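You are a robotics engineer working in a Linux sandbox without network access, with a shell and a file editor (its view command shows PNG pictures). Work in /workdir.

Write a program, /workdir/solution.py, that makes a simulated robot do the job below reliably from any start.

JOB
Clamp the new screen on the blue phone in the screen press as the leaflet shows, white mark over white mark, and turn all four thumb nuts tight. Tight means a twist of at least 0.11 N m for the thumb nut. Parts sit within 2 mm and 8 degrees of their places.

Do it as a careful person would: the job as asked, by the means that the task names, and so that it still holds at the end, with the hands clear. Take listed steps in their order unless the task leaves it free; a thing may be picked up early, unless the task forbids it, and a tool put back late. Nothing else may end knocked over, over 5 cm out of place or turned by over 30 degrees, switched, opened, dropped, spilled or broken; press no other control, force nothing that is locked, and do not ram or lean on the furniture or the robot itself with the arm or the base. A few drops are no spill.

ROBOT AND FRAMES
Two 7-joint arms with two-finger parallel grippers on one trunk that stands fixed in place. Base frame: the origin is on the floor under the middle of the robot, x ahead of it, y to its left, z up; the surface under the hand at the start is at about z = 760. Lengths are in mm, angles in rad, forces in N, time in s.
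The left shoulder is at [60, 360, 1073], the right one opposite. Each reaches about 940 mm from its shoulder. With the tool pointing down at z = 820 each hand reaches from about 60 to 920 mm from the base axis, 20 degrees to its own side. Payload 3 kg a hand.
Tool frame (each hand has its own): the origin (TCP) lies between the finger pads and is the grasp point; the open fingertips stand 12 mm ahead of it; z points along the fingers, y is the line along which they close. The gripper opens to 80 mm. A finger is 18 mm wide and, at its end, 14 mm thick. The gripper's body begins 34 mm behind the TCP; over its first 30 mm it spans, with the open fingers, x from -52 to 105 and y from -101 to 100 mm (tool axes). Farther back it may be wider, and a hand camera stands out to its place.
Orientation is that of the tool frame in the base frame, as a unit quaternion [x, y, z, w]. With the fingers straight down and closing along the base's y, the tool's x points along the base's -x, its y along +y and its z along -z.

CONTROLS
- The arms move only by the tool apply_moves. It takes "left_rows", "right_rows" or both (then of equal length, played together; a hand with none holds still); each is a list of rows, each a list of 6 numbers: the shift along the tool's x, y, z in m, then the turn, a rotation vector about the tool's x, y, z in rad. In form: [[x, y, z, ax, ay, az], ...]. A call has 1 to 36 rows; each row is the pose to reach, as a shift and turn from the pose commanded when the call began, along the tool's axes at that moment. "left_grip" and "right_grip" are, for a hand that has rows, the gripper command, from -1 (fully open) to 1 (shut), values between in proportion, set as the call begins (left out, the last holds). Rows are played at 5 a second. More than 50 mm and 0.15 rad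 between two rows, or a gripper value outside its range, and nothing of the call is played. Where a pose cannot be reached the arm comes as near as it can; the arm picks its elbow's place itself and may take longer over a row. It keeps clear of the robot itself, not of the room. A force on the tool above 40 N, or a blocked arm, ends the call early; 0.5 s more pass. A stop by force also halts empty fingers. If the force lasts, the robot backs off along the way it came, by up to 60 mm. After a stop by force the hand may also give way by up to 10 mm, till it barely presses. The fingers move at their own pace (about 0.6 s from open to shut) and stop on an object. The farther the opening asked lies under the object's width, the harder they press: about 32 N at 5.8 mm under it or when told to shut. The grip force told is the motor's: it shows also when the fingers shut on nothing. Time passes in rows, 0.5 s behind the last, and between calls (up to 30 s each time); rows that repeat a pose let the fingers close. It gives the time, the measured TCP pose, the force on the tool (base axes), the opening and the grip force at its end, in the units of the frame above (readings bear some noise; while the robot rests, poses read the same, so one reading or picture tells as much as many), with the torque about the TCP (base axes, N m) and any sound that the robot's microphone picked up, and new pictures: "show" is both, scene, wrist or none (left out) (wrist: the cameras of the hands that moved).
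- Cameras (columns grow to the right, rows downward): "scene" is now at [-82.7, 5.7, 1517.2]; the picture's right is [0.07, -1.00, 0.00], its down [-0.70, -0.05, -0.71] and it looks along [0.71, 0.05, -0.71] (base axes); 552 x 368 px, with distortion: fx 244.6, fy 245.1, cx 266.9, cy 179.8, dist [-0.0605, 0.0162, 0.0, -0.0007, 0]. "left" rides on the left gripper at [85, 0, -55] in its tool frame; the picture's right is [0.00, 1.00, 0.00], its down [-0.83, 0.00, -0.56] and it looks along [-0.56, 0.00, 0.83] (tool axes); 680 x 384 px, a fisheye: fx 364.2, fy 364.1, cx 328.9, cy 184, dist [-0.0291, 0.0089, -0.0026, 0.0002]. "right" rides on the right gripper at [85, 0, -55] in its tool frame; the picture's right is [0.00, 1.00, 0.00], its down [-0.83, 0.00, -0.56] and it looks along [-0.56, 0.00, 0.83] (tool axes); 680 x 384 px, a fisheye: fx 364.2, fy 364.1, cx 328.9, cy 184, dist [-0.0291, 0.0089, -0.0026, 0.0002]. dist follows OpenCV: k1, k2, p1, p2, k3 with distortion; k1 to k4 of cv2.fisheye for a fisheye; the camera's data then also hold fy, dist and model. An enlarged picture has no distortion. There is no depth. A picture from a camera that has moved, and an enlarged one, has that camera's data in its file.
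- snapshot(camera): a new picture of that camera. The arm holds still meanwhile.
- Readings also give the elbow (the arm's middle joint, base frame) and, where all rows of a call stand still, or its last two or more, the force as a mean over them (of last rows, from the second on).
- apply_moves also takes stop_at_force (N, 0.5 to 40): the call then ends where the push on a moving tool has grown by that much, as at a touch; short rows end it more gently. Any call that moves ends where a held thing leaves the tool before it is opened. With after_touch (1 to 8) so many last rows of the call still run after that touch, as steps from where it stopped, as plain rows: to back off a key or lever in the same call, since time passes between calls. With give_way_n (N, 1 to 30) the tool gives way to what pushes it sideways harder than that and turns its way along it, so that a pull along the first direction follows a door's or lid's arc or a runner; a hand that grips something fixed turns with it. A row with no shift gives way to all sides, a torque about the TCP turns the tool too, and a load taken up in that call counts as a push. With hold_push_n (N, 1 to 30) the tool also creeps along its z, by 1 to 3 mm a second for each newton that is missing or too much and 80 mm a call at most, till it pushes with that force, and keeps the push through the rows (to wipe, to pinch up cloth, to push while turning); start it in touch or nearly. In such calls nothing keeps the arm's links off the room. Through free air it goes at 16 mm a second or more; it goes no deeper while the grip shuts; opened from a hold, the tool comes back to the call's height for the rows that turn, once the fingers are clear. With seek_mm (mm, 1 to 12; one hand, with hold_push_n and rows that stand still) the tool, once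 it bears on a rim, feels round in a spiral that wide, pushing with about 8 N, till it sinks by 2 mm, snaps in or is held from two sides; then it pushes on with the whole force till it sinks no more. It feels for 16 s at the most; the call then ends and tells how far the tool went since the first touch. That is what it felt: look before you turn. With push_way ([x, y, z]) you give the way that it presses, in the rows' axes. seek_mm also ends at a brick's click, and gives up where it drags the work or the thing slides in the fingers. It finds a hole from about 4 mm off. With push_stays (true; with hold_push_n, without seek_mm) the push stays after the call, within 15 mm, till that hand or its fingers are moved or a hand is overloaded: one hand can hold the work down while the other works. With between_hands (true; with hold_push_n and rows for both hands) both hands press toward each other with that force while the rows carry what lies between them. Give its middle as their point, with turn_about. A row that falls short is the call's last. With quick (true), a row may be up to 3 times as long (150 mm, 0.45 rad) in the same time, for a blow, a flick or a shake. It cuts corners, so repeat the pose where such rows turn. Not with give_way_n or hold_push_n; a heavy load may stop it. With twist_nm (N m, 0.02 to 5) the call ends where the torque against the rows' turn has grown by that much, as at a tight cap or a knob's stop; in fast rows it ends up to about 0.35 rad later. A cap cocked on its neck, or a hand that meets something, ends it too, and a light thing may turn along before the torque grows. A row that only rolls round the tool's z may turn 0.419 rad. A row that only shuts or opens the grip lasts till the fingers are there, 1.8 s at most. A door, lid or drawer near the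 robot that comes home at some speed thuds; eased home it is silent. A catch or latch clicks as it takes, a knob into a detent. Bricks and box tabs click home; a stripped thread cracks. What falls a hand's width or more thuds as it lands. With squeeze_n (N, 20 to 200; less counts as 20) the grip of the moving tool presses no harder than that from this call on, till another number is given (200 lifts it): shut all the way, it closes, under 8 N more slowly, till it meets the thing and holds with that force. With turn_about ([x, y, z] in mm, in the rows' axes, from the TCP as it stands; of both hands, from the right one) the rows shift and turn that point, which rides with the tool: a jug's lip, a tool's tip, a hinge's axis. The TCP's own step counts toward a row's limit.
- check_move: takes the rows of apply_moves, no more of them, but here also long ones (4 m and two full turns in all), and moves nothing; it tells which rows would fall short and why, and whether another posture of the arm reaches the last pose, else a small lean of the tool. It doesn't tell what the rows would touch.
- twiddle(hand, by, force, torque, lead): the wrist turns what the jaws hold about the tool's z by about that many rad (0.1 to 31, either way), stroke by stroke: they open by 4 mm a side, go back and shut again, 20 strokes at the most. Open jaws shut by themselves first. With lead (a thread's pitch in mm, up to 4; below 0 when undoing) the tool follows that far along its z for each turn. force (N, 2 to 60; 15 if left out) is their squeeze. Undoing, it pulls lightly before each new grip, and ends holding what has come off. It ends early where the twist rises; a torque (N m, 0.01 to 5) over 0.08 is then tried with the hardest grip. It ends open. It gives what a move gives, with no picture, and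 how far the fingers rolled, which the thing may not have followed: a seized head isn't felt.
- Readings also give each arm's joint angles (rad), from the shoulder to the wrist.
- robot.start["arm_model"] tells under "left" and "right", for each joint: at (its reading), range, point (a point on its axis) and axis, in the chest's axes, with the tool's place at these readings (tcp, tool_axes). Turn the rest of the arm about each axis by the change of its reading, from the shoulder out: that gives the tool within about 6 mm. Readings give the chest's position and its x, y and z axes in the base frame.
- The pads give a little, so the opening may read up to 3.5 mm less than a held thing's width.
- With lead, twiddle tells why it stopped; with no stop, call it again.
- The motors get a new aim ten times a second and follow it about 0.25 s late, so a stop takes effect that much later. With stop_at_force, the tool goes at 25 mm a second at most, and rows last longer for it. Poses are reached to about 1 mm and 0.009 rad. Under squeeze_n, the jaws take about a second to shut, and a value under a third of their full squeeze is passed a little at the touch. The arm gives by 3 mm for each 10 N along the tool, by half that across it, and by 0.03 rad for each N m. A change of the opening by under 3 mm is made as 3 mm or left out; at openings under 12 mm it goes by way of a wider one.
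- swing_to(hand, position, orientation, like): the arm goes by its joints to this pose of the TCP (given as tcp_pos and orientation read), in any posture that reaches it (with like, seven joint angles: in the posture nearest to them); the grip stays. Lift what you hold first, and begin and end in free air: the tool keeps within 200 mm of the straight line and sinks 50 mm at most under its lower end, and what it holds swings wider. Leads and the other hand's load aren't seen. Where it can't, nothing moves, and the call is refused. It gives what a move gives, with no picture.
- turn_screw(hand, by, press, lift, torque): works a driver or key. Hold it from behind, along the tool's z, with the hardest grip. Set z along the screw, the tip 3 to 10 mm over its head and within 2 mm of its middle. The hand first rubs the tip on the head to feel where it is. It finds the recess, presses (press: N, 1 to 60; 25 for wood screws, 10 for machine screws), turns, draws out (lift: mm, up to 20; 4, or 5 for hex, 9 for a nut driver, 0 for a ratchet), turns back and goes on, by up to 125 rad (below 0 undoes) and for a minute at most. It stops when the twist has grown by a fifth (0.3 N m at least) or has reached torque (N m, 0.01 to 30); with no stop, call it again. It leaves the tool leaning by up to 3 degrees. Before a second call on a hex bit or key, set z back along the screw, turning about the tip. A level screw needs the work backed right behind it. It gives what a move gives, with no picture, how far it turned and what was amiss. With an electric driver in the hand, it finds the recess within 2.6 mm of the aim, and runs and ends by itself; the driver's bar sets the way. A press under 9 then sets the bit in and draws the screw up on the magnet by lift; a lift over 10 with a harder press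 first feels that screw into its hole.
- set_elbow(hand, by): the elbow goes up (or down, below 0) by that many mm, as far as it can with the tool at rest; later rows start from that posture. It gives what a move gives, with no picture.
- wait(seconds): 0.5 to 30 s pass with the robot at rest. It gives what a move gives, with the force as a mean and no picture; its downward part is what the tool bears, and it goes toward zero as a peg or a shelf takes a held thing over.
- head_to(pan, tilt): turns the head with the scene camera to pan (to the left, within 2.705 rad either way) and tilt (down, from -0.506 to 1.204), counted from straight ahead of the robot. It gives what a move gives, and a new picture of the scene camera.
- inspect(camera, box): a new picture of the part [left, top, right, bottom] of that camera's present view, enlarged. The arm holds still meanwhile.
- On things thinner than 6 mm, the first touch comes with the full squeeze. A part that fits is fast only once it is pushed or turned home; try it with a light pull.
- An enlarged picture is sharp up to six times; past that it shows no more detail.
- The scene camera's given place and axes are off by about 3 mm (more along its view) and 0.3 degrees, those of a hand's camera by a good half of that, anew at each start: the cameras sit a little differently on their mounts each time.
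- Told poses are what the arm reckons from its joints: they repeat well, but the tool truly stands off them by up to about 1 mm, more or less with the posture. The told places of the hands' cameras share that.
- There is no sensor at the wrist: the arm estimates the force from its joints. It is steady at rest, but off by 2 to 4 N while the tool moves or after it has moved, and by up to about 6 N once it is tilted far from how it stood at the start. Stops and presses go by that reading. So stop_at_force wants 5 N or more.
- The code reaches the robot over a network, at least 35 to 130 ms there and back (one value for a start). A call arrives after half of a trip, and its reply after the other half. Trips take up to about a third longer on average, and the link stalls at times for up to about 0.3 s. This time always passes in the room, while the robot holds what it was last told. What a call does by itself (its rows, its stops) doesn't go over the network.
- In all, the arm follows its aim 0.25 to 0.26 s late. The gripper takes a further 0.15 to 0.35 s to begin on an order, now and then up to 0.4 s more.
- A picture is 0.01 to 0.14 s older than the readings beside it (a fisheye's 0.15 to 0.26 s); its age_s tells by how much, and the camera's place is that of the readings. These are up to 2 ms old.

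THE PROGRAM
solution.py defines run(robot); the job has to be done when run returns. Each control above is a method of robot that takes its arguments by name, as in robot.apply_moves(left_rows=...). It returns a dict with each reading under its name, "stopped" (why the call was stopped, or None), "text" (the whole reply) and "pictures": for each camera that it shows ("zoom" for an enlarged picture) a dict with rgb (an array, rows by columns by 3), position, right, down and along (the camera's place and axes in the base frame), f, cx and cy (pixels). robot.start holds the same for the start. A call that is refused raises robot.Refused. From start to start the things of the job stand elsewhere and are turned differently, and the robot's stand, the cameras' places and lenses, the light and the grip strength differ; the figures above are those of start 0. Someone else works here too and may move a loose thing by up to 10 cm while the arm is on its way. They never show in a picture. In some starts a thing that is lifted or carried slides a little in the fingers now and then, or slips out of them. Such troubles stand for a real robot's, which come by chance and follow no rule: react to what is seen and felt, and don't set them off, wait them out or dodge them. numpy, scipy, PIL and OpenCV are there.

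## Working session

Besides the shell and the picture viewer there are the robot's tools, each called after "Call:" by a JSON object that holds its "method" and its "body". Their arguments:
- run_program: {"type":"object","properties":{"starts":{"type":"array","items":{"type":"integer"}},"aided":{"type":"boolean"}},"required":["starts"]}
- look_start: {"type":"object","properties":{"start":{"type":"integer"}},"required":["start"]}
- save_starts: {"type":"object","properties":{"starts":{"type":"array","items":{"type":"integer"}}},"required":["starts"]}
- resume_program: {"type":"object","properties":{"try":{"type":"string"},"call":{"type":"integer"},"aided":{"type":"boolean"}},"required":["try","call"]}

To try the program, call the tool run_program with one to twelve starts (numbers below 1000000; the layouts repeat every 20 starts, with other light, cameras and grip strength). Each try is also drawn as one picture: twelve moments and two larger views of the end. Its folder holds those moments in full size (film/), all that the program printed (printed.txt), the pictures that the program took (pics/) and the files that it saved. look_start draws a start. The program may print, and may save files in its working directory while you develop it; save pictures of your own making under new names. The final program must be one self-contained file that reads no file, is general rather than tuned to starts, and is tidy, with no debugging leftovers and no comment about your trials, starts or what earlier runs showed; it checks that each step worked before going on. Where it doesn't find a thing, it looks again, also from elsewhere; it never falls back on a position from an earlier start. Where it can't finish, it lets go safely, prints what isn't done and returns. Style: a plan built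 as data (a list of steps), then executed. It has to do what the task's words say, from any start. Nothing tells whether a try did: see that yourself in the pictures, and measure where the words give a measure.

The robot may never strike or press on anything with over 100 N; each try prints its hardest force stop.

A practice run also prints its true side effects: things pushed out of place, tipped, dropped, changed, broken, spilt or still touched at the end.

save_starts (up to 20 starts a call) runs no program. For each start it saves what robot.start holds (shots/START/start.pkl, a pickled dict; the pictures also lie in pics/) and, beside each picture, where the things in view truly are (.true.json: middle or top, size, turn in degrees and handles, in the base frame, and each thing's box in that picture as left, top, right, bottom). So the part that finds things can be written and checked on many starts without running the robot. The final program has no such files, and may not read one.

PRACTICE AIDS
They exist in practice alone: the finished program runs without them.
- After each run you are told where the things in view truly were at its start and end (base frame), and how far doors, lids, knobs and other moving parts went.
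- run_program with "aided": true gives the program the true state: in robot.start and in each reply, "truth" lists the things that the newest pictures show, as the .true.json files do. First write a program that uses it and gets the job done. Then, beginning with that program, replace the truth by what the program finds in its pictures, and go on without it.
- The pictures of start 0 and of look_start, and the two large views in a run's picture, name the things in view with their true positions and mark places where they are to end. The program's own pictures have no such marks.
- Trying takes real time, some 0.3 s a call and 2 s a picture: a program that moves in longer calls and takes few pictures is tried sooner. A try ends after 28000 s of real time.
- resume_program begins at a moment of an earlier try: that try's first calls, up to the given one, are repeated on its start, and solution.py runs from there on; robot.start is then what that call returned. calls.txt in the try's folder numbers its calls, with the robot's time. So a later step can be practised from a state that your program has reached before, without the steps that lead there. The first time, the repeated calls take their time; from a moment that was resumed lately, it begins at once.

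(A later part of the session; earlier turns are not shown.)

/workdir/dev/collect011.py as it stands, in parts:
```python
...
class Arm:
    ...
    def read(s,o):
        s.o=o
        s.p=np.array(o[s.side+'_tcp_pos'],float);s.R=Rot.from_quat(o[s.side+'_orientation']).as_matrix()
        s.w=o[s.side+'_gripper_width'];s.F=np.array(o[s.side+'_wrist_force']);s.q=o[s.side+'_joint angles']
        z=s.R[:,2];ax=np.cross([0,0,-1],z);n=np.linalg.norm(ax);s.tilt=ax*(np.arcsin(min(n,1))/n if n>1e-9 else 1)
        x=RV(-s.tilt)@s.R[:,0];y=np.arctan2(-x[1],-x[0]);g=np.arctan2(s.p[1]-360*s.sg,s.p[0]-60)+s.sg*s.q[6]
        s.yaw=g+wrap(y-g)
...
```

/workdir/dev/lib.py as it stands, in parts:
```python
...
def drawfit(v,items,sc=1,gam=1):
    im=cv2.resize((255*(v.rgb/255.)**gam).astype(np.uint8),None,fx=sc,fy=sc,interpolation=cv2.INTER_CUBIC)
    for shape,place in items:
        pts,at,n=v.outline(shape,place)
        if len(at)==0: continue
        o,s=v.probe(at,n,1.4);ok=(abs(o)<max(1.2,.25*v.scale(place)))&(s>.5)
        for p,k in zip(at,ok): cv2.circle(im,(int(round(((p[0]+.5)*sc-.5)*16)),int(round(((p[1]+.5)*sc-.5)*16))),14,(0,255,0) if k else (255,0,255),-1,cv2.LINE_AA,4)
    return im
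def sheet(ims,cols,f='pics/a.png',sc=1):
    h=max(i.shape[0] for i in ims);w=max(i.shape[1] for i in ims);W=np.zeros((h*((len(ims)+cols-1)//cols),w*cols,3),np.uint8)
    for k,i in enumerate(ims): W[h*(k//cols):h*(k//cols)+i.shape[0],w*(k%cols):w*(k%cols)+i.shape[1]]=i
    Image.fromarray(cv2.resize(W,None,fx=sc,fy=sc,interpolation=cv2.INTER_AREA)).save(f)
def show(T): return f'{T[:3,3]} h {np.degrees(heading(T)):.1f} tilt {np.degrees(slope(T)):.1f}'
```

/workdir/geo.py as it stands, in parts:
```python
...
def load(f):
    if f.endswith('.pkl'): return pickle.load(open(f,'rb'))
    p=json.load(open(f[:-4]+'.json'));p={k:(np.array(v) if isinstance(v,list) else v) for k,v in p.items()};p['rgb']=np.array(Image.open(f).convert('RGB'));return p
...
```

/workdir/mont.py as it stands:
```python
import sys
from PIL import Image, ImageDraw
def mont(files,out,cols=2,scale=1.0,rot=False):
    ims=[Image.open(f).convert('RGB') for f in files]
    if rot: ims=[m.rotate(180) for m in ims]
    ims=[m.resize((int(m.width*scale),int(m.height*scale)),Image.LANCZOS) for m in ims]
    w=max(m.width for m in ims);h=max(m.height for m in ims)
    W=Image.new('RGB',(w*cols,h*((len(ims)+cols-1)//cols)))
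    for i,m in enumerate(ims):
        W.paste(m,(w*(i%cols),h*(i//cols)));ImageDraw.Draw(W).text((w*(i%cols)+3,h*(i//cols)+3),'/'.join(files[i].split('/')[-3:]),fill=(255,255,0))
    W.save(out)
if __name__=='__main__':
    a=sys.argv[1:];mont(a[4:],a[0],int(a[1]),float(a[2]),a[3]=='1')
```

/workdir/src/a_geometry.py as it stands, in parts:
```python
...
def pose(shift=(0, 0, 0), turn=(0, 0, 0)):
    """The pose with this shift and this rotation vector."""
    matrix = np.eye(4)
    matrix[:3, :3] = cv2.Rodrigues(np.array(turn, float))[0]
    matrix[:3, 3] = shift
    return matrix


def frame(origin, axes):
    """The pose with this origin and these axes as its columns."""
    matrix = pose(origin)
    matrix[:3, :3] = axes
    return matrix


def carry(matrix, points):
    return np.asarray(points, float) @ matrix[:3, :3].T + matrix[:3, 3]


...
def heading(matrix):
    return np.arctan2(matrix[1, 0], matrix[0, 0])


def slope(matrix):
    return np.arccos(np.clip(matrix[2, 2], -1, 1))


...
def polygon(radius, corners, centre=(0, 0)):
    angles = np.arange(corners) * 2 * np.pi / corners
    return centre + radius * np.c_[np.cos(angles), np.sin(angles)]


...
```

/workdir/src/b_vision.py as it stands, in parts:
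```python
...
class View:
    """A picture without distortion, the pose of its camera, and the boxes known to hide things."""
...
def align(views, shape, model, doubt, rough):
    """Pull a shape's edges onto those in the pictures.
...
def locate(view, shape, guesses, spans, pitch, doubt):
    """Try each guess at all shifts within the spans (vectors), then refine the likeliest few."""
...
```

```bash
cd /workdir; for s in 0 5 6 7; do grep -E " (788|79[0-9]|79[0-9]\.[0-9]*) *\] err|788\. " runs/011_start$s/printed.txt | cut -c1-330; done | head -30; echo; grep -i -E "twiddle|rolled" -r runs/009_start2/printed.txt runs/010_start2/printed.txt runs/009_start2/calls.txt | cut -c1-400 | head -20
```

```text
left go [717.2  40.  793.1] err [0.  0.  0.8] ang 0.0 [-1.42 -1.41] F [-5.6 -0.7  3.9] w 0.0 25.2 
left go [717.2   40.   792.22] err [-0.1   0.    1.58] ang -1.0 [-1.42 -1.41] F [-6.6 -0.2  6.1] w 0.0 24.6 
right go [717.4  40.3 793.1] err [0.  0.1 0.9] ang -1.0 [ 1.41 -1.41] F [-1.7 -0.4  1.7] w 0.0 23.0 
right go [717.4   40.31 792.24] err [0.   0.09 1.66] ang -1.0 [ 1.41 -1.41] F [-2.4 -1.   3.7] w 0.0 23.8 
left go [617.1  89.9 793.2] err [-0.1 -0.2  0.9] ang -2.0 [ 1.41 -1.41] F [-0.6  1.5  3.7] w 0.0 28.0 
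left go [617.09  89.87 792.34] err [-0.09 -0.17  1.66] ang -2.0 [ 1.41 -1.41] F [-1.4  1.8  5.5] w 0.0 28.4 
right go [617.9  90.1 793.1] err [0.  0.  0.9] ang 0.0 [-0.01 -2.83] F [ 2.7 -1.2  4.2] w 0.0 25.4 
right go [617.9   90.1  792.24] err [0.   0.   1.66] ang 0.0 [-0.01 -2.83] F [ 1.9 -2.   6. ] w 0.0 25.3 
left go [616.8 -10.2 793. ] err [0.1 0.1 0.9] ang 0.0 [ 0.   -2.83] F [ 0.2 -0.6  3.2] w 0.0 17.4 
left go [616.81 -10.18 792.13] err [-0.01  0.08  1.66] ang 0.0 [ 0.   -2.83] F [-0.7 -0.1  5.5] w 0.0 17.8 
right go [617.6 -10.  793.2] err [0.  0.  0.9] ang 0.0 [ 0.   -2.83] F [0.1 1.  3.1] w 0.0 17.0 
right go [617.6  -10.   792.34] err [-0.1   0.    1.66] ang 0.0 [ 0.   -2.83] F [-0.9  0.3  5.1] w 0.0 17.4 
left go [567.3 139.7 793. ] err [-0.1  0.1  0.9] ang 1.0 [2.83 2.82] F [-3.6 -2.5  4. ] w 0.0 19.8 
left go [567.28 139.72 792.13] err [-0.18  0.09  1.66] ang 1.0 [2.83 2.82] F [-4.1 -2.6  6.5] w 0.0 19.5 
right go [568.3 140.2 793.4] err [0.  0.  0.9] ang 0.0 [-0.   -2.83] F [0.7 0.6 1.2] w 0.0 16.4 
right go [568.3  140.2  792.53] err [0.   0.   1.67] ang 0.0 [-0.   -2.83] F [0.  0.1 3.5] w 0.0 16.8 

runs/009_start2/printed.txt:fingers rolled: 7.994
runs/009_start2/printed.txt:fingers rolled: 12.566 | strokes: 9 [524.3 -49.2 841.3] -1.7180474101254655 39.5 [-0.7  1.8  0.8] 340.0 [-0.12, -0.11, 0.05]
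runs/009_start2/printed.txt:fingers rolled: 10.489 | strokes: 8 [524.2 -49.8 839.7] 0.3924381796088454 39.5 [-0.9 -1.1  0.4] 407.1 [0.21, 0.0, 0.08]
runs/009_start2/printed.txt:fingers rolled: 9.163 | strokes: 9 | stopped: the twist at the wrist rose to the torque asked for [524.  -50.  838.6] -1.3979326198785578 39.8 [ 0.2  0.9 -1.1] 471.1 [0.16, 0.08, 0.11]
runs/009_start2/printed.txt:fingers rolled: 2.339 | strokes: 5 | stopped: the twist at the wrist rose to the torque asked for [524.4 -49.9 838. ] -0.5593469464506078 37.8 [-1.  -0.1 -1.2] 507.1 [0.11, -0.05, 0.01]
runs/009_start2/printed.txt:fingers rolled: 0.314 | strokes: 2 | stopped: the twist at the wrist rose to the torque asked for [524.2 -50.2 838. ] -0.8754284943957076 37.8 [-2.  -0.2  0.5] 520.5 [0.13, -0.14, -0.09]
runs/009_start2/calls.txt:206 270.0 s twiddle
runs/009_start2/calls.txt:208 340.0 s twiddle
runs/009_start2/calls.txt:210 407.1 s twiddle
runs/009_start2/calls.txt:212 471.1 s twiddle
runs/009_start2/calls.txt:214 507.1 s twiddle
runs/009_start2/calls.txt:216 520.5 s twiddle
```

```bash
cd /workdir; python3 -c "
import pickle
T=pickle.load(open('runs/011_start0/truth.pk','rb'))
for t in T: print({k:v for k,v in t.items() if k in('name','centre','yaw','tilt','foot_top_z','size','top')})
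import json,glob
for s in range(20):
    f=glob.glob(f'shots/{s}/pics/*scene*.true.json')
    if not f: continue
    J=json.load(open(f[0]));J=J if isinstance(J,list) else J.get('things',J)
    print(s,[(t['name'].split()[-1],t.get('yaw',t.get('turn'))) for t in J if any(k in t['name'] for k in('phone','screen','pad','plate'))])
"; nproc; free -g | head -2
```

```text
{'name': 'bed pad', 'centre': [741.0, 235.0, 775.0], 'size': [140.0, 59.0, 5.0], 'yaw': -90.0, 'tilt': 0, 'foot_top_z': [773.0, 778.0]}
{'name': 'screenless phone', 'centre': [655.0, 235.0, 771.0], 'size': [140.0, 59.0, 9.0], 'yaw': -90.0, 'tilt': 0, 'foot_top_z': [766.0, 775.0]}
{'name': 'new screen', 'centre': [569.0, 235.0, 775.0], 'size': [136.0, 55.0, 4.0], 'yaw': -90.0, 'tilt': 0, 'foot_top_z': [773.0, 776.0]}
{'name': 'cushion pad', 'centre': [741.0, -155.0, 775.0], 'size': [140.0, 59.0, 5.0], 'yaw': -90.0, 'tilt': 0, 'foot_top_z': [773.0, 778.0]}
{'name': 'press plate', 'centre': [655.0, -155.0, 770.0], 'size': [140.0, 59.0, 8.0], 'yaw': -90.0, 'tilt': 0, 'foot_top_z': [766.0, 774.0]}
{'name': 'clamp bar', 'centre': [687.0, 375.0, 770.0], 'size': [18.0, 108.0, 10.0], 'yaw': -84.0, 'tilt': 20, 'foot_top_z': [760.0, 779.0]}
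{'name': 'clamp bar', 'centre': [714.0, -294.0, 771.0], 'size': [18.0, 108.0, 10.0], 'yaw': -39.0, 'tilt': 7, 'foot_top_z': [760.0, 781.0]}
{'name': 'thick washer', 'centre': [529.0, -115.0, 769.0], 'size': [18.0, 18.0, 6.0], 'yaw': -17.0, 'tilt': 0, 'foot_top_z': [766.0, 772.0]}
{'name': 'thick washer', 'centre': [606.0, -9.0, 769.0], 'size': [18.0, 18.0, 6.0], 'yaw': 14.0, 'tilt': 0, 'foot_top_z': [766.0, 772.0]}
{'name': 'thick washer', 'centre': [581.0, -103.0, 769.0], 'size': [18.0, 18.0, 6.0], 'yaw': 162.0, 'tilt': 0, 'foot_top_z': [766.0, 772.0]}
{'name': 'thick washer', 'centre': [524.0, 123.0, 769.0], 'size': [18.0, 18.0, 6.0], 'yaw': -81.0, 'tilt': 0, 'foot_top_z': [766.0, 772.0]}
{'name': 'thumb nut', 'centre': [510.0, 232.0, 768.0], 'size': [26.0, 26.0, 14.0], 'yaw': 8.0, 'tilt': 7, 'foot_top_z': [759.0, 777.0]}
{'name': 'thumb nut', 'centre': [510.0, 306.0, 768.0], 'size': [26.0, 26.0, 14.0], 'yaw': -180.0, 'tilt': 7, 'foot_top_z': [759.0, 776.0]}
{'name': 'thumb nut', 'centre': [589.0, -165.0, 773.0], 'size': [26.0, 26.0, 14.0], 'yaw': 59.0, 'tilt': 0, 'foot_top_z': [766.0, 780.0]}
{'name': 'thumb nut', 'centre': [533.0, -62.0, 773.0], 'size': [26.0, 26.0, 14.0], 'yaw': 36.0, 'tilt': 0, 'foot_top_z': [766.0, 780.0]}
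{'name': 'job board', 'centre': [655.0, 40.0, 766.0], 'size': [660.0, 270.0, 13.0], 'yaw': -90.0, 'tilt': 0, 'foot_top_z': [760.0, 773.0]}
0 [('pad', -90.0), ('phone', -90.0), ('screen', -90.0), ('pad', -90.0), ('plate', -90.0)]
1 [('pad', -90.0), ('phone', -90.0), ('screen', -90.0), ('pad', -90.0), ('plate', 23.0)]
2 [('pad', -90.0), ('phone', -90.0), ('screen', -90.0), ('pad', -90.0), ('plate', -90.0)]
3 [('pad', -90.0), ('phone', -90.0), ('screen', -90.0), ('pad', -90.0), ('plate', -90.0)]
4 [('pad', -90.0), ('phone', -90.0), ('screen', -90.0), ('pad', -90.0), ('plate', -90.0), ('press', -90.0)]
5 [('pad', -90.0), ('phone', -90.0), ('screen', -90.0), ('pad', -90.0), ('plate', -90.0), ('press', -90.0)]
6 [('pad', -90.0), ('phone', -90.0), ('screen', -90.0), ('pad', -90.0), ('plate', -90.0), ('press', -90.0)]
7 [('pad', -90.0), ('phone', -90.0), ('screen', -90.0), ('pad', -90.0), ('plate', 132.0)]
8 [('pad', -90.0), ('phone', -90.0), ('screen', -90.0), ('pad', -90.0), ('plate', -90.0), ('press', -90.0)]
9 [('pad', -90.0), ('phone', -90.0), ('screen', -90.0), ('pad', -90.0), ('plate', -106.0)]
10 [('pad', -90.0), ('phone', -90.0), ('screen', -90.0), ('pad', -90.0), ('plate', -99.0)]
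11 [('pad', -90.0), ('phone', -90.0), ('screen', -90.0), ('pad', -90.0), ('plate', -90.0)]
12 [('pad', -90.0), ('phone', -90.0), ('screen', -90.0), ('pad', -90.0), ('plate', -158.0), ('press', -90.0)]
13 [('pad', -90.0), ('phone', -90.0), ('screen', -90.0), ('pad', -90.0), ('plate', 99.0)]
14 [('pad', -90.0), ('phone', -90.0), ('screen', -90.0), ('pad', -90.0), ('plate', -90.0), ('press', -90.0)]
15 [('pad', -90.0), ('phone', -90.0), ('screen', -90.0), ('pad', -90.0), ('plate', -90.0)]
16 [('pad', -90.0), ('phone', -90.0), ('screen', -90.0), ('pad', -90.0), ('plate', -90.0)]
17 [('pad', -90.0), ('phone', -90.0), ('screen', -90.0), ('pad', -90.0), ('plate', -90.0)]
18 [('pad', -90.0), ('phone', -90.0), ('screen', -90.0), ('pad', -90.0), ('plate', -90.0), ('press', -90.0)]
19 [('pad', -90.0), ('phone', -90.0), ('screen', -90.0), ('pad', -90.0), ('plate', -90.0)]
2
               total        used        free      shared  buff/cache   available
Mem:               3           0           3           0           0           3
```

```bash
cd /workdir; python3 -c "
import json,glob,numpy as np
for s in range(20):
    f=glob.glob(f'shots/{s}/pics/*scene*.true.json')
    J=json.load(open(f[0]));J=J if isinstance(J,list) else J.get('things',J)
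    ph=[t for t in J if 'phone' in t['name']][0]['centre'];B=np.array([ph[0],ph[1]-195]);P=B+[62,0]
    d=lambda p,g:round(float(np.hypot(p[0]-60,p[1]-360*g)))
    far=[(t['name'].split()[-1],d(t['centre'],1),d(t['centre'],-1)) for t in J if any(k in t['name'] for k in('nut','washer','bar','pad','plate')) and max(d(t['centre'],1),d(t['centre'],-1))>790]
    print(s,B,'press L/R',d(P,1),d(P,-1),'studs L',d(P+[43,40],1),d(P+[43,-40],1),'R',d(P+[43,40],-1),d(P+[43,-40],-1),len(far),[ (t['name'][-5:],t['tilt']) for t in J if 'plate' in t['name']])
"; sed -n '/def run/,$p' runs/009_start2/solution.py; grep -v '^$' runs/009_start2/printed.txt | cut -c1-250 | head -40
```

```text
0 [655.  40.] press L/R 731 769 studs L 754 787 R 827 787 5 [('plate', 0)]
1 [555.  90.] press L/R 619 716 studs L 643 675 R 775 727 2 [('plate', 0)]
2 [505. -10.] press L/R 628 616 studs L 641 686 R 674 631 3 [('plate', 0)]
3 [655.  40.] press L/R 731 769 studs L 754 787 R 827 787 5 [('plate', 0)]
4 [605.  90.] press L/R 664 756 studs L 689 720 R 814 769 3 [('plate', 0)]
5 [555.  90.] press L/R 619 716 studs L 643 675 R 775 727 4 [('plate', 0)]
6 [555. -10.] press L/R 669 658 studs L 685 727 R 716 675 4 [('plate', 0)]
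7 [505. 140.] press L/R 553 712 studs L 579 608 R 771 717 4 [('plate', 0)]
8 [555.  90.] press L/R 619 716 studs L 643 675 R 775 727 4 [('plate', 0)]
9 [455.  40.] press L/R 558 607 studs L 573 616 R 666 616 1 [('plate', 0)]
10 [455. -60.] press L/R 621 547 studs L 628 679 R 605 564 2 [('plate', 0)]
11 [555. -10.] press L/R 669 658 studs L 685 727 R 716 675 5 [('plate', 0)]
12 [555.  40.] press L/R 642 686 studs L 662 700 R 744 700 4 [('plate', 0)]
13 [505. -60.] press L/R 658 589 studs L 669 717 R 647 608 5 [('plate', 0)]
14 [605. -10.] press L/R 711 701 studs L 729 769 R 758 720 5 [('plate', 0)]
15 [555. 140.] press L/R 599 748 studs L 626 654 R 807 756 3 [('plate', 0)]
16 [605.  90.] press L/R 664 756 studs L 689 720 R 814 769 3 [('plate', 0)]
17 [555. -10.] press L/R 669 658 studs L 685 727 R 716 675 5 [('plate', 0)]
18 [555.  90.] press L/R 619 716 studs L 643 675 R 775 727 4 [('plate', 0)]
19 [605.  40.] press L/R 686 727 studs L 708 743 R 785 743 4 [('plate', 0)]
def run(robot):
    print(robot.start.keys())
    o=robot.wait(seconds=0.5)
    s=robot.snapshot(camera='right')
    robot.start=dict(o,pictures=s['pictures'])
    A=Arm(robot,'right')
    Q=np.array([524,-50,0.])
    for i in range(6):
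        o=robot.twiddle(hand='right',by=8 if i==0 else 31,force=15,torque=0.06,lead=1.0);A.read(o);A.rebase()
        print(o['text'] if i==0 else extra(o),A.p,A.yaw,A.w,A.F,o['clock'],o['right_moment'])
        o=A.zoom(box(Q+[0,0,840],(16,16,12)),f'tw{i}');tr(o,['nut'])
dict_keys(['stopped', 'text', 'clock', 'left_tcp_pos', 'left_orientation', 'left_wrist_force', 'left_moment', 'left_gripper_width', 'left_grasp_force', 'left_joint angles', 'left_elbow', 'right_tcp_pos', 'right_orientation', 'right_wrist_force', 'rig
clock: 270.0
left_tcp_pos: [449.4, 299.5, 899.8]
left_orientation: [0.0, 1.0, 0.0, 0.001]
left_wrist_force: [0.2, 0.4, 0.6]
left_mean force: [0.26, 0.42, 0.53]
left_moment: [-0.03, -0.17, -0.38]
left_gripper_width: 28.6
left_grasp_force: 0.1
left_joint angles: [0.211, -0.129, -0.059, 2.744, -0.014, 0.525, 0.162]
left_elbow: [101.1, 356.0, 1397.0]
right_tcp_pos: [524.4, -49.2, 844.0]
right_orientation: [0.754, 0.657, -0.003, -0.004]
right_wrist_force: [1.3, -0.4, -0.3]
right_mean force: [1.13, -0.13, -0.23]
right_moment: [0.11, 0.34, 0.03]
right_gripper_width: 39.5
right_grasp_force: 0.1
right_joint angles: [1.031, 0.438, -0.429, 2.175, 0.33, 0.595, 2.066]
right_elbow: [193.0, -205.0, 1326.9]
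chest position: [-0.0, -0.0, 1073.2]
chest axes: [[1.0, 0.0, 0.0], [0.0, 1.0, 0.0], [0.0, 0.0, 1.0]]
head pan, tilt: [0.038, 0.92]
fingers rolled: 7.994
strokes: 6 [524.4 -49.2 844. ] -1.708071487682091 39.5 [ 1.3 -0.4 -0.3] 270.0 [0.11, 0.34, 0.03]
[('thumb nut', [524.0, -50.0, 837.0], -98.0, 0, [830.0, 844.0]), ('thumb nut', [462.0, -41.0, 773.0], 113.0, 0, [766.0, 780.0]), ('thumb nut', [378.0, -173.0, 773.0], 147.0, 0, [766.0, 780.0]), ('thumb nut', [500.0, -305.0, 773.0], 2.0, 0, [766.0, 78
fingers rolled: 12.566 | strokes: 9 [524.3 -49.2 841.3] -1.7180474101254655 39.5 [-0.7  1.8  0.8] 340.0 [-0.12, -0.11, 0.05]
[('thumb nut', [524.0, -50.0, 835.0], -99.0, 0, [828.0, 842.0]), ('thumb nut', [462.0, -41.0, 773.0], 113.0, 0, [766.0, 780.0]), ('thumb nut', [378.0, -173.0, 773.0], 147.0, 0, [766.0, 780.0]), ('thumb nut', [500.0, -305.0, 773.0], 2.0, 0, [766.0, 78
fingers rolled: 10.489 | strokes: 8 [524.2 -49.8 839.7] 0.3924381796088454 39.5 [-0.9 -1.1  0.4] 407.1 [0.21, 0.0, 0.08]
[('thumb nut', [524.0, -50.0, 834.0], 20.0, 0, [827.0, 841.0]), ('thumb nut', [462.0, -41.0, 773.0], 113.0, 0, [766.0, 780.0]), ('thumb nut', [378.0, -173.0, 773.0], 147.0, 0, [766.0, 780.0]), ('thumb nut', [500.0, -305.0, 773.0], 2.0, 0, [766.0, 780
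fingers rolled: 9.163 | strokes: 9 | stopped: the twist at the wrist rose to the torque asked for [524.  -50.  838.6] -1.3979326198785578 39.8 [ 0.2  0.9 -1.1] 471.1 [0.16, 0.08, 0.11]
[('thumb nut', [523.0, -50.0, 832.0], -148.0, 0, [825.0, 839.0]), ('thumb nut', [462.0, -41.0, 773.0], 113.0, 0, [766.0, 780.0]), ('thumb nut', [378.0, -173.0, 773.0], 147.0, 0, [766.0, 780.0]), ('thumb nut', [500.0, -305.0, 773.0], 2.0, 0, [766.0, 7
fingers rolled: 2.339 | strokes: 5 | stopped: the twist at the wrist rose to the torque asked for [524.4 -49.9 838. ] -0.5593469464506078 37.8 [-1.  -0.1 -1.2] 507.1 [0.11, -0.05, 0.01]
[('thumb nut', [523.0, -50.0, 832.0], 80.0, 0, [825.0, 839.0]), ('thumb nut', [462.0, -41.0, 773.0], 113.0, 0, [766.0, 780.0]), ('thumb nut', [378.0, -173.0, 773.0], 147.0, 0, [766.0, 780.0]), ('thumb nut', [500.0, -305.0, 773.0], 2.0, 0, [766.0, 780
fingers rolled: 0.314 | strokes: 2 | stopped: the twist at the wrist rose to the torque asked for [524.2 -50.2 838. ] -0.8754284943957076 37.8 [-2.  -0.2  0.5] 520.5 [0.13, -0.14, -0.09]
[('thumb nut', [523.0, -50.0, 832.0], 61.0, 0, [825.0, 839.0]), ('thumb nut', [462.0, -41.0, 773.0], 113.0, 0, [766.0, 780.0]), ('thumb nut', [378.0, -173.0, 773.0], 147.0, 0, [766.0, 780.0]), ('thumb nut', [500.0, -305.0, 773.0], 2.0, 0, [766.0, 780
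```

```bash
cd /workdir; cat > dev/t6.py <<'EOF'
exec(open('dev/lib.py').read())
MOUNT=np.array([85,0,-55.])
def cam(p,fix):
    R=p['R'];turn=R@pose(turn=fix[3:])[:3,:3]@R.T
    return frame(p['tcp']+R@(MOUNT+fix[:3]),turn@np.c_[p['right'],p['down'],p['along']])
def wview(p,fix,bl=()): return View(p['rgb'],cam(p,fix),p['f'],(p['cx'],p['cy']),bl)
def calib(ps,press):
    V=[wview(p,np.zeros(6)) for p in ps]
    F=[locate(v,PRESS,[press@pose((0,0,dz),a*Z) for a in(-.02,0,.02) for dz in(-6,0,6)],[14*X,14*Y],1.5,[5,5,8,.01,.01,.03]) for v in V]
    # linear start: camera shift and press shift from the three fits
    A=np.vstack([np.c_[-p['R'],np.eye(3)[:,:2]] for p in ps]);b=np.concatenate([f.place[:3,3]-press[:3,3] for f in F])
    s=np.linalg.lstsq(A,b,rcond=None)[0];fix0=np.r_[s[:3],0,0,0]
    P0=pose((*(press[:2,3]+s[3:]),press[2,3]),np.mean([heading(f.place) for f in F])*Z)
    x,sup=align(V,PRESS,lambda x:(P0@pose((x[6],x[7],0),x[8:]),[cam(p,fix0+x[:6]) for p in ps]),[3,3,3,.005,.005,.005,3,3,.002,.002,.02],1.5)
    return fix0+x[:6],P0@pose((x[6],x[7],0),x[8:]),sup,[round(f.support,2) for f in F]
if __name__=='__main__':
  old=pickle.load(open('dev/fix.pk','rb'));out={}
  for s in(0,5,6,7):
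    T=pickle.load(open(f'runs/011_start{s}/truth.pk','rb'));ph=[t for t in T if 'phone' in t['name']][0]['centre'];P=pose((ph[0]+62+5,ph[1]-195-6,766),.01*Z)
    for side in('left','right'):
        ps=[pickle.load(open(f'runs/011_start{s}/c_{side}{k}.pkl','rb')) for k in range(3)];t0=time.time()
        fix,Pf,sup,ss=calib(ps,P);out[s,side]=fix
        print(s,side,fix[:3],fix[3:]*1000,'old',old[s,side][:3],old[s,side][3:]*1000,show(Pf),round(sup,2),ss,round(time.time()-t0,1))
  pickle.dump(out,open('dev/fix2.pk','wb'))
EOF
python3 dev/t6.py
```

```text
0 left [-1.08  2.68  1.22] [-1.52 -1.64 -1.04] old [-1.69  2.49  0.8 ] [-1.36  0.68 -2.33] [716.88  39.56 766.  ] h 0.0 tilt 0.0 0.83 [0.98, 0.87, 0.95] 0.7
0 right [-0.11  0.38  1.82] [-1.06 -1.02 -0.62] old [-0.05  0.03  0.84] [-1.62 -1.4  -0.92] [716.88  40.49 766.  ] h -0.1 tilt 0.0 0.89 [0.98, 0.94, 0.93] 0.7
5 left [ 0.98  0.86 -1.88] [-0.56 -2.97  1.31] old [ 1.06  0.69 -2.14] [-0.31 -3.91 -1.  ] [617.14  89.61 766.  ] h -0.1 tilt 0.1 0.88 [0.94, 0.83, 0.93] 0.7
5 right [ 4.35 -0.61 -4.68] [-2.15 -4.14  1.18] old [ 4.39 -0.7  -5.38] [-1.77 -4.24  1.15] [616.94  90.05 766.  ] h 0.1 tilt 0.0 0.89 [0.98, 0.85, 0.94] 0.7
6 left [ 0.07  0.2  -0.57] [ 0.97 -1.81 -0.05] old [-0.03 -0.07 -0.36] [ 0.44 -2.5  -0.65] [617.28  -9.3  766.  ] h 0.1 tilt 0.1 0.89 [0.98, 0.9, 0.95] 0.7
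6 right [1.86 1.08 1.13] [-1.43 -0.61  1.29] old [1.88 1.03 0.56] [-1.15 -1.27  0.65] [617.39  -9.29 766.  ] h 0.1 tilt 0.1 0.81 [0.96, 0.85, 0.94] 0.7
7 left [ 1.28  2.25 -3.09] [ 1.71 -1.9  -0.32] old [ 1.01  2.57 -3.25] [ 1.61 -1.92 -0.91] [566.89 139.84 766.  ] h -0.0 tilt 0.1 0.9 [0.85, 0.91, 0.94] 0.7
7 right [0.21 2.43 1.09] [-1.59 -2.8  -0.  ] old [-0.02  2.59  0.22] [-1.13 -2.46 -1.22] [566.94 140.5  766.  ] h -0.2 tilt 0.1 0.89 [0.84, 0.9, 0.95] 0.7
```

```bash
cd /workdir; cat > dev/t7.py <<'EOF'
src=open('dev/t6.py').read().split("if __name__")[0];exec(src)
F=pickle.load(open('dev/fix2.pk','rb'))
SH=dict(pad=PAD,phone=PHONE,screen=SCREEN,plate=PLATE,bar=BAR,washer=WASHER,nut=NUT)
rng=np.random.default_rng(0)
def postures(shape,place):
    L,W,H=shape.size
    if L==W: turns=[(0,0,0)]+[(*t,0) for a in(.13,.55) for t in polygon(a,8)]
    else: turns=[(r,p,h) for r,p in((0,0),(6/W,0),(-6/W,0),(0,7/L),(0,-7/L)) for h in(-.08,-.04,0,.04,.08)]
    return [pose(dz*Z)@place@pose(H*Z)@pose(turn=t[2]*Z)@pose(turn=(*t[:2],0))@pose(-H*Z) for t in turns for dz in(-6,0,6)]
ims=[]
for s in(0,5,6,7):
    T=pickle.load(open(f'runs/011_start{s}/truth.pk','rb'));ph=[t for t in T if 'phone' in t['name']][0]['centre']
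    for f in sorted(glob.glob(f'runs/011_start{s}/o_*.pkl')):
        import re;n,i,j=re.match(r'o_([a-z]+)(\d+)_(\d)',f.split('/')[-1]).groups();t=T[int(i)];p=pickle.load(open(f,'rb'));c=np.array(t['centre'])
        side='left' if c[1]>ph[1]-195 else 'right';v=wview(p,F[s,side]);sh=SH[n];t0=time.time()
        h=np.radians(t['yaw'])+(np.pi/2 if n=='bar' else 0)+(np.pi if n in('phone','screen') else 0)+rng.normal()*.03
        g=pose((c[0]+rng.normal()*3,c[1]+rng.normal()*3,766),h*Z)
        fit=locate(v,sh,postures(sh,g),[12*X,12*Y],1.2,[3,3,4,.2,.2,.3 if n=='nut' else .05])
        low=carry(fit.place,sh.foot[:,:3])[:,2].min();mid=carry(fit.place,sh.height/2*Z)
        print(s,n,i,j,'sup %.2f'%fit.support,'err',mid-c,'low %.2f'%low,t['foot_top_z'],'tilt %.1f'%np.degrees(slope(fit.place)),t['tilt'],'%.1fs'%(time.time()-t0))
        if s==int(sys.argv[1]): ims.append(drawfit(v,[(sh,fit.place)],1,.7))
sheet(ims,5,sc=.55)
EOF
python3 dev/t7.py 7
```

```text
0 bar 5 0 sup 0.96 err [-0.63  0.12 -0.42] low 760.31 [760.0, 779.0] tilt 19.8 20 0.3s
0 bar 6 0 sup 0.78 err [-0.52 -1.53  0.64] low 762.05 [760.0, 781.0] tilt 6.1 7 0.3s
0 nut 11 0 sup 0.96 err [-0.48  0.31  0.87] low 760.25 [759.0, 777.0] tilt 7.7 7 0.1s
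0 nut 11 1 sup 0.97 err [0.54 0.83 0.62] low 760.05 [759.0, 777.0] tilt 7.4 7 0.1s
0 nut 12 0 sup 0.96 err [-0.53  0.11  0.82] low 760.29 [759.0, 776.0] tilt 7.2 7 0.1s
0 nut 12 1 sup 0.96 err [0.3  0.43 0.72] low 760.18 [759.0, 776.0] tilt 7.3 7 0.1s
0 nut 14 0 sup 0.96 err [-0.61  0.6   0.65] low 766.58 [766.0, 780.0] tilt 0.3 0 0.1s
0 pad 0 0 sup 1.00 err [-0.17  0.77  1.01] low 773.19 [773.0, 778.0] tilt 0.2 0 0.2s
0 pad 3 0 sup 0.99 err [-0.39 -0.34  0.59] low 773.02 [773.0, 778.0] tilt 0.1 0 0.2s
0 phone 1 0 sup 0.95 err [-0.48 -0.33  0.66] low 767.05 [766.0, 775.0] tilt 0.1 0 0.5s
0 plate 4 0 sup 0.98 err [-0.48  0.23  0.41] low 766.33 [766.0, 774.0] tilt 0.1 0 0.2s
0 screen 2 0 sup 0.89 err [ 0.16 -0.13  0.54] low 773.76 [773.0, 776.0] tilt 0.0 0 0.3s
0 washer 10 0 sup 1.00 err [-1.42  0.08  1.64] low 767.63 [766.0, 772.0] tilt 0.1 0 0.1s
0 washer 8 0 sup 1.00 err [-0.56  0.71  0.52] low 766.44 [766.0, 772.0] tilt 0.5 0 0.1s
5 bar 5 0 sup 0.92 err [ 0.74  0.32 -1.28] low 763.79 [766.0, 776.0] tilt 1.0 0 0.3s
5 bar 6 0 sup 0.86 err [ 1.83 -0.87  4.54] low 766.15 [766.0, 776.0] tilt 11.5 0 0.3s
5 nut 12 0 sup 1.00 err [-1.08 -0.18  1.57] low 757.65 [754.0, 785.0] tilt 34.3 35 0.1s
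5 nut 12 1 sup 0.92 err [-1.1  -1.39  1.72] low 757.72 [754.0, 785.0] tilt 35.0 35 0.1s
5 nut 13 0 sup 0.93 err [-0.4   0.11  0.62] low 759.78 [758.0, 777.0] tilt 8.7 8 0.1s
5 nut 13 1 sup 0.89 err [0.21 0.7  0.81] low 760.02 [758.0, 777.0] tilt 8.5 8 0.1s
5 nut 14 0 sup 0.99 err [-0.61  0.16  0.96] low 766.86 [766.0, 780.0] tilt 0.4 0 0.1s
5 pad 0 0 sup 1.00 err [-0.04  0.71  1.4 ] low 773.64 [773.0, 778.0] tilt 0.2 0 0.2s
5 pad 3 0 sup 0.98 err [ 0.15 -0.74  0.96] low 773.37 [773.0, 778.0] tilt 0.1 0 0.2s
5 phone 1 0 sup 0.97 err [-0.1  -0.16  0.45] low 766.90 [766.0, 775.0] tilt 0.1 0 0.6s
5 plate 4 0 sup 0.97 err [-0.3  -0.79  0.71] low 766.62 [766.0, 774.0] tilt 0.1 0 0.2s
5 screen 2 0 sup 0.91 err [ 0.22 -0.17  0.  ] low 773.21 [773.0, 776.0] tilt 0.0 0 0.3s
5 washer 10 0 sup 1.00 err [-0.27 -0.1   1.11] low 767.03 [766.0, 772.0] tilt 0.5 0 0.1s
5 washer 7 0 sup 1.00 err [-1.51  0.65  2.08] low 761.82 [758.0, 777.0] tilt 31.8 36 0.1s
5 washer 7 1 sup 0.97 err [0.42 1.75 2.02] low 761.30 [758.0, 777.0] tilt 36.4 36 0.1s
5 washer 8 0 sup 1.00 err [-0.64 -0.17  1.25] low 767.20 [766.0, 772.0] tilt 0.4 0 0.1s
6 bar 5 0 sup 0.96 err [ 0.51  0.92 -0.56] low 764.78 [766.0, 776.0] tilt 0.8 0 0.3s
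6 bar 6 0 sup 0.90 err [0.05 0.38 1.58] low 765.77 [766.0, 776.0] tilt 1.9 0 0.3s
6 nut 11 0 sup 0.96 err [0.48 0.77 0.87] low 760.36 [759.0, 776.0] tilt 7.1 7 0.1s
6 nut 11 1 sup 0.96 err [1.   1.13 0.43] low 759.94 [759.0, 776.0] tilt 7.0 7 0.1s
6 nut 12 0 sup 1.00 err [-1.31  0.82  1.01] low 758.26 [756.0, 784.0] tilt 32.9 36 0.1s
6 nut 12 1 sup 0.92 err [-0.49  0.12  1.04] low 757.99 [756.0, 784.0] tilt 35.5 36 0.1s
6 nut 14 0 sup 0.97 err [-0.17  0.8   0.77] low 766.74 [766.0, 780.0] tilt 0.1 0 0.1s
6 pad 0 0 sup 0.97 err [0.2  0.8  0.83] low 773.07 [773.0, 778.0] tilt 0.2 0 0.2s
6 pad 3 0 sup 0.98 err [0.44 0.1  0.86] low 773.13 [773.0, 778.0] tilt 0.2 0 0.2s
6 phone 1 0 sup 0.99 err [-0.06  0.39 -0.04] low 766.32 [766.0, 775.0] tilt 0.1 0 0.5s
6 plate 4 0 sup 0.98 err [-0.03  0.05 -0.03] low 765.80 [766.0, 774.0] tilt 0.3 0 0.2s
6 screen 2 0 sup 0.99 err [0.09 0.31 0.25] low 773.25 [773.0, 776.0] tilt 0.2 0 0.3s
6 washer 10 0 sup 1.00 err [-0.44  0.67  1.18] low 767.11 [766.0, 772.0] tilt 0.4 0 0.1s
6 washer 8 0 sup 1.00 err [-0.53  0.65  1.39] low 767.37 [766.0, 772.0] tilt 0.1 0 0.1s
7 bar 5 0 sup 0.97 err [ 0.92 -0.21 -2.23] low 762.76 [766.0, 776.0] tilt 1.1 0 0.3s
7 bar 6 0 sup 0.91 err [-0.62  0.72  0.81] low 766.38 [766.0, 776.0] tilt 0.5 0 0.3s
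7 nut 11 0 sup 0.99 err [-1.34 -1.05  0.64] low 760.24 [759.0, 777.0] tilt 6.5 6 0.1s
7 nut 11 1 sup 0.95 err [-0.65  0.1   0.81] low 760.44 [759.0, 777.0] tilt 6.4 6 0.1s
7 nut 12 0 sup 0.95 err [-0.6  -0.04  0.68] low 766.61 [766.0, 780.0] tilt 0.3 0 0.1s
7 nut 13 0 sup 1.00 err [-1.56 -0.37  0.78] low 757.85 [754.0, 787.0] tilt 34.5 38 0.1s
7 nut 13 1 sup 0.85 err [-0.85  1.08  0.81] low 757.75 [754.0, 787.0] tilt 35.8 38 0.1s
7 nut 14 0 sup 0.99 err [ 0.39  0.28 -0.46] low 765.26 [766.0, 780.0] tilt 1.3 0 0.1s
7 pad 0 0 sup 0.98 err [-0.36  0.36  0.98] low 773.27 [773.0, 778.0] tilt 0.2 0 0.2s
7 pad 3 0 sup 0.99 err [ 0.06 -0.79  0.59] low 772.59 [773.0, 778.0] tilt 0.4 0 0.2s
7 phone 1 0 sup 0.95 err [-0.45  0.03  0.16] low 766.53 [766.0, 775.0] tilt 0.1 0 0.5s
7 plate 4 0 sup 0.95 err [ 0.05 -0.25  0.28] low 766.13 [766.0, 774.0] tilt 0.3 0 0.2s
7 screen 2 0 sup 0.94 err [-0.2   0.45  0.22] low 773.24 [773.0, 776.0] tilt 0.2 0 0.3s
7 washer 10 0 sup 1.00 err [-1.08  0.05  0.97] low 760.93 [760.0, 766.0] tilt 0.2 0 0.1s
7 washer 8 0 sup 0.99 err [-0.89 -0.18  1.37] low 767.30 [766.0, 772.0] tilt 0.4 0 0.1s
```

View /workdir/pics/a.png

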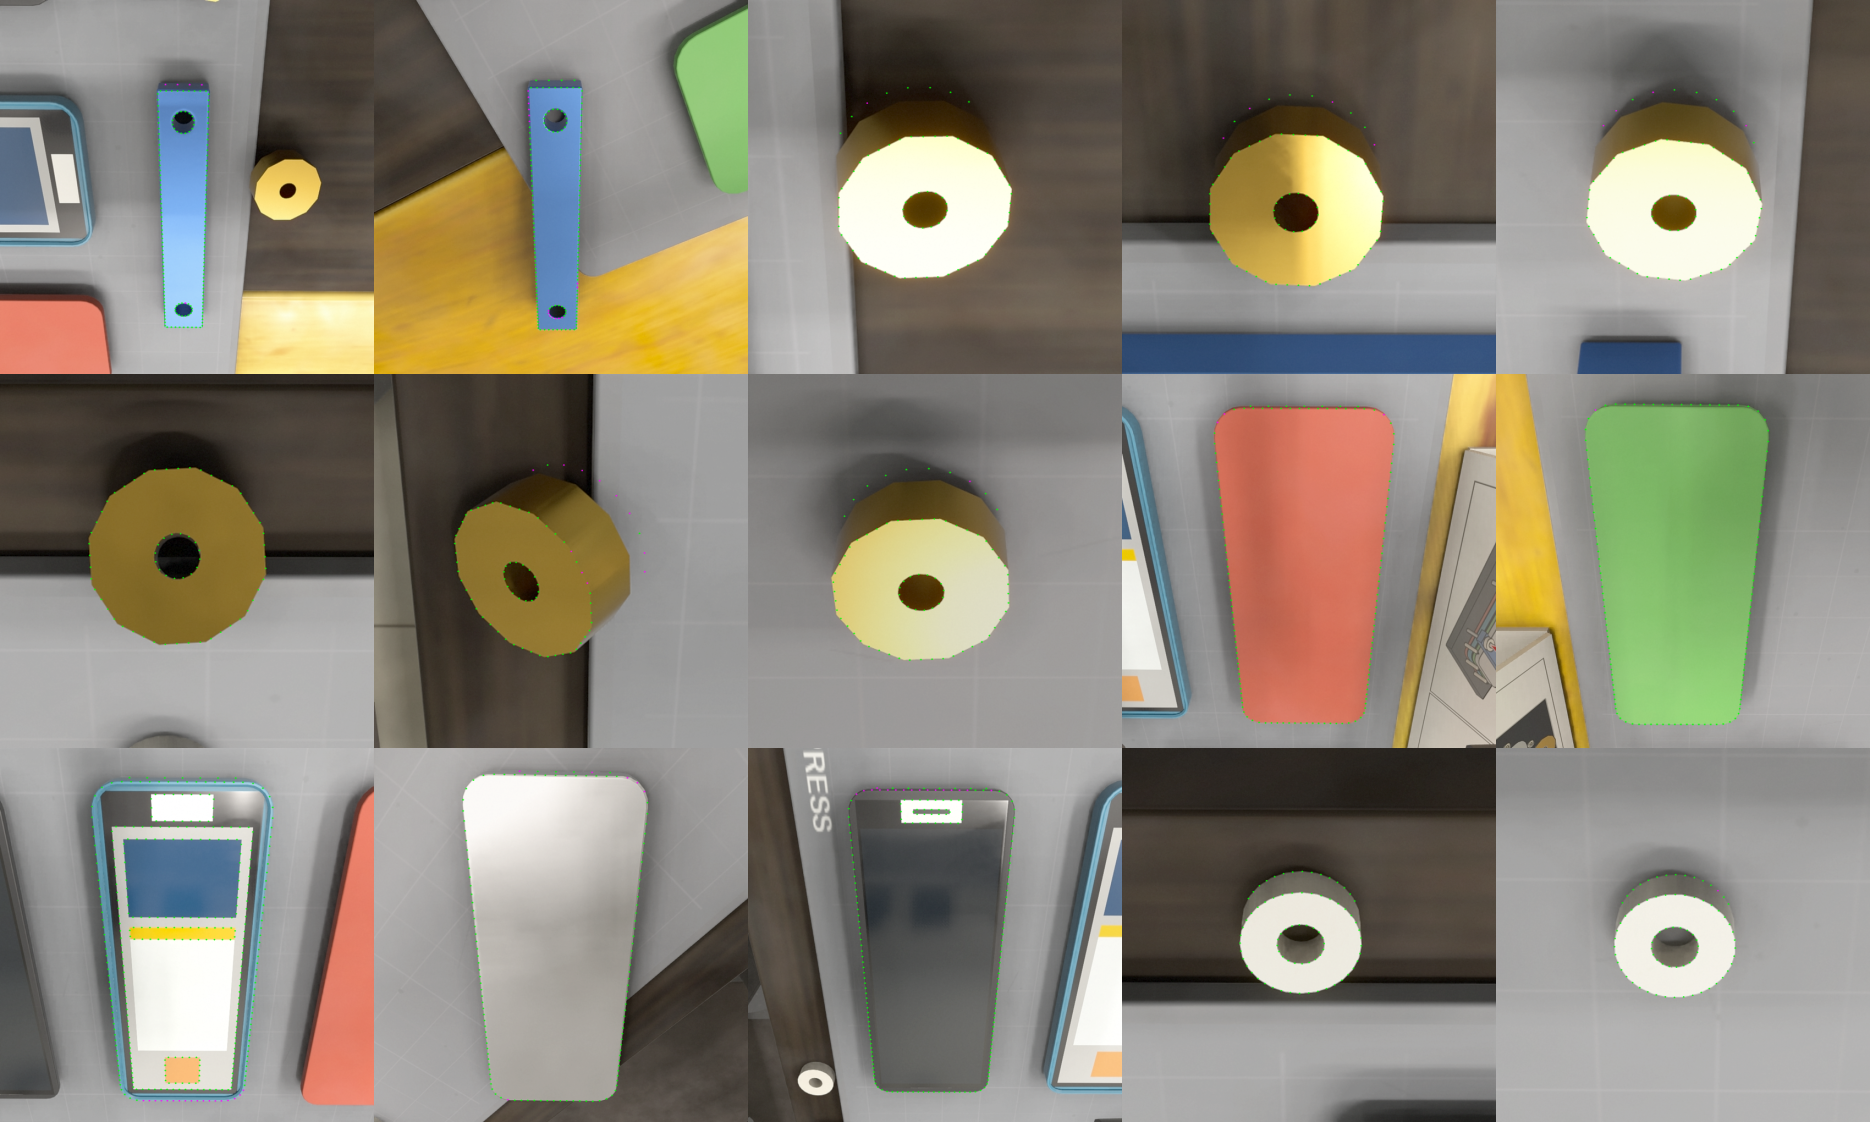

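```bash
cd /workdir; ls runs/008_start2/*.png | tr '\n' ' '; python3 mont.py pics/a.png 4 0.7 0 runs/008_start2/nutB_held.png runs/008_start2/nutB_on.png runs/009_start2/tw5.png runs/008_start2/wasA_held.png runs/008_start2/barA_held.png runs/008_start2/scr_held.png runs/008_start2/bed_held.png runs/008_start2/wasB_after.png
```

```text
runs/008_start2/barA_after.png runs/008_start2/barA_held.png runs/008_start2/barA_pre.png runs/008_start2/barB_after.png runs/008_start2/barB_held.png runs/008_start2/barB_pre.png runs/008_start2/bed_after.png runs/008_start2/bed_down.png runs/008_start2/bed_grip.png runs/008_start2/bed_held.png runs/008_start2/bed_pre.png runs/008_start2/cus_after.png runs/008_start2/cus_down.png runs/008_start2/cus_grip.png runs/008_start2/cus_held.png runs/008_start2/cus_pre.png runs/008_start2/film.png runs/008_start2/nutB_held.png runs/008_start2/nutB_on.png runs/008_start2/nutB_pre.png runs/008_start2/pho_after.png runs/008_start2/pho_down.png runs/008_start2/pho_grip.png runs/008_start2/pho_held.png runs/008_start2/pho_pre.png runs/008_start2/pla_after.png runs/008_start2/pla_down.png runs/008_start2/pla_grip.png runs/008_start2/pla_held.png runs/008_start2/pla_pre.png runs/008_start2/scr_after.png runs/008_start2/scr_down.png runs/008_start2/scr_grip.png runs/008_start2/scr_held.png runs/008_start2/scr_pre.png runs/008_start2/wasA_after.png runs/008_start2/wasA_held.png runs/008_start2/wasA_pre.png runs/008_start2/wasB_after.png runs/008_start2/wasB_held.png runs/008_start2/wasB_pre.png 
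```

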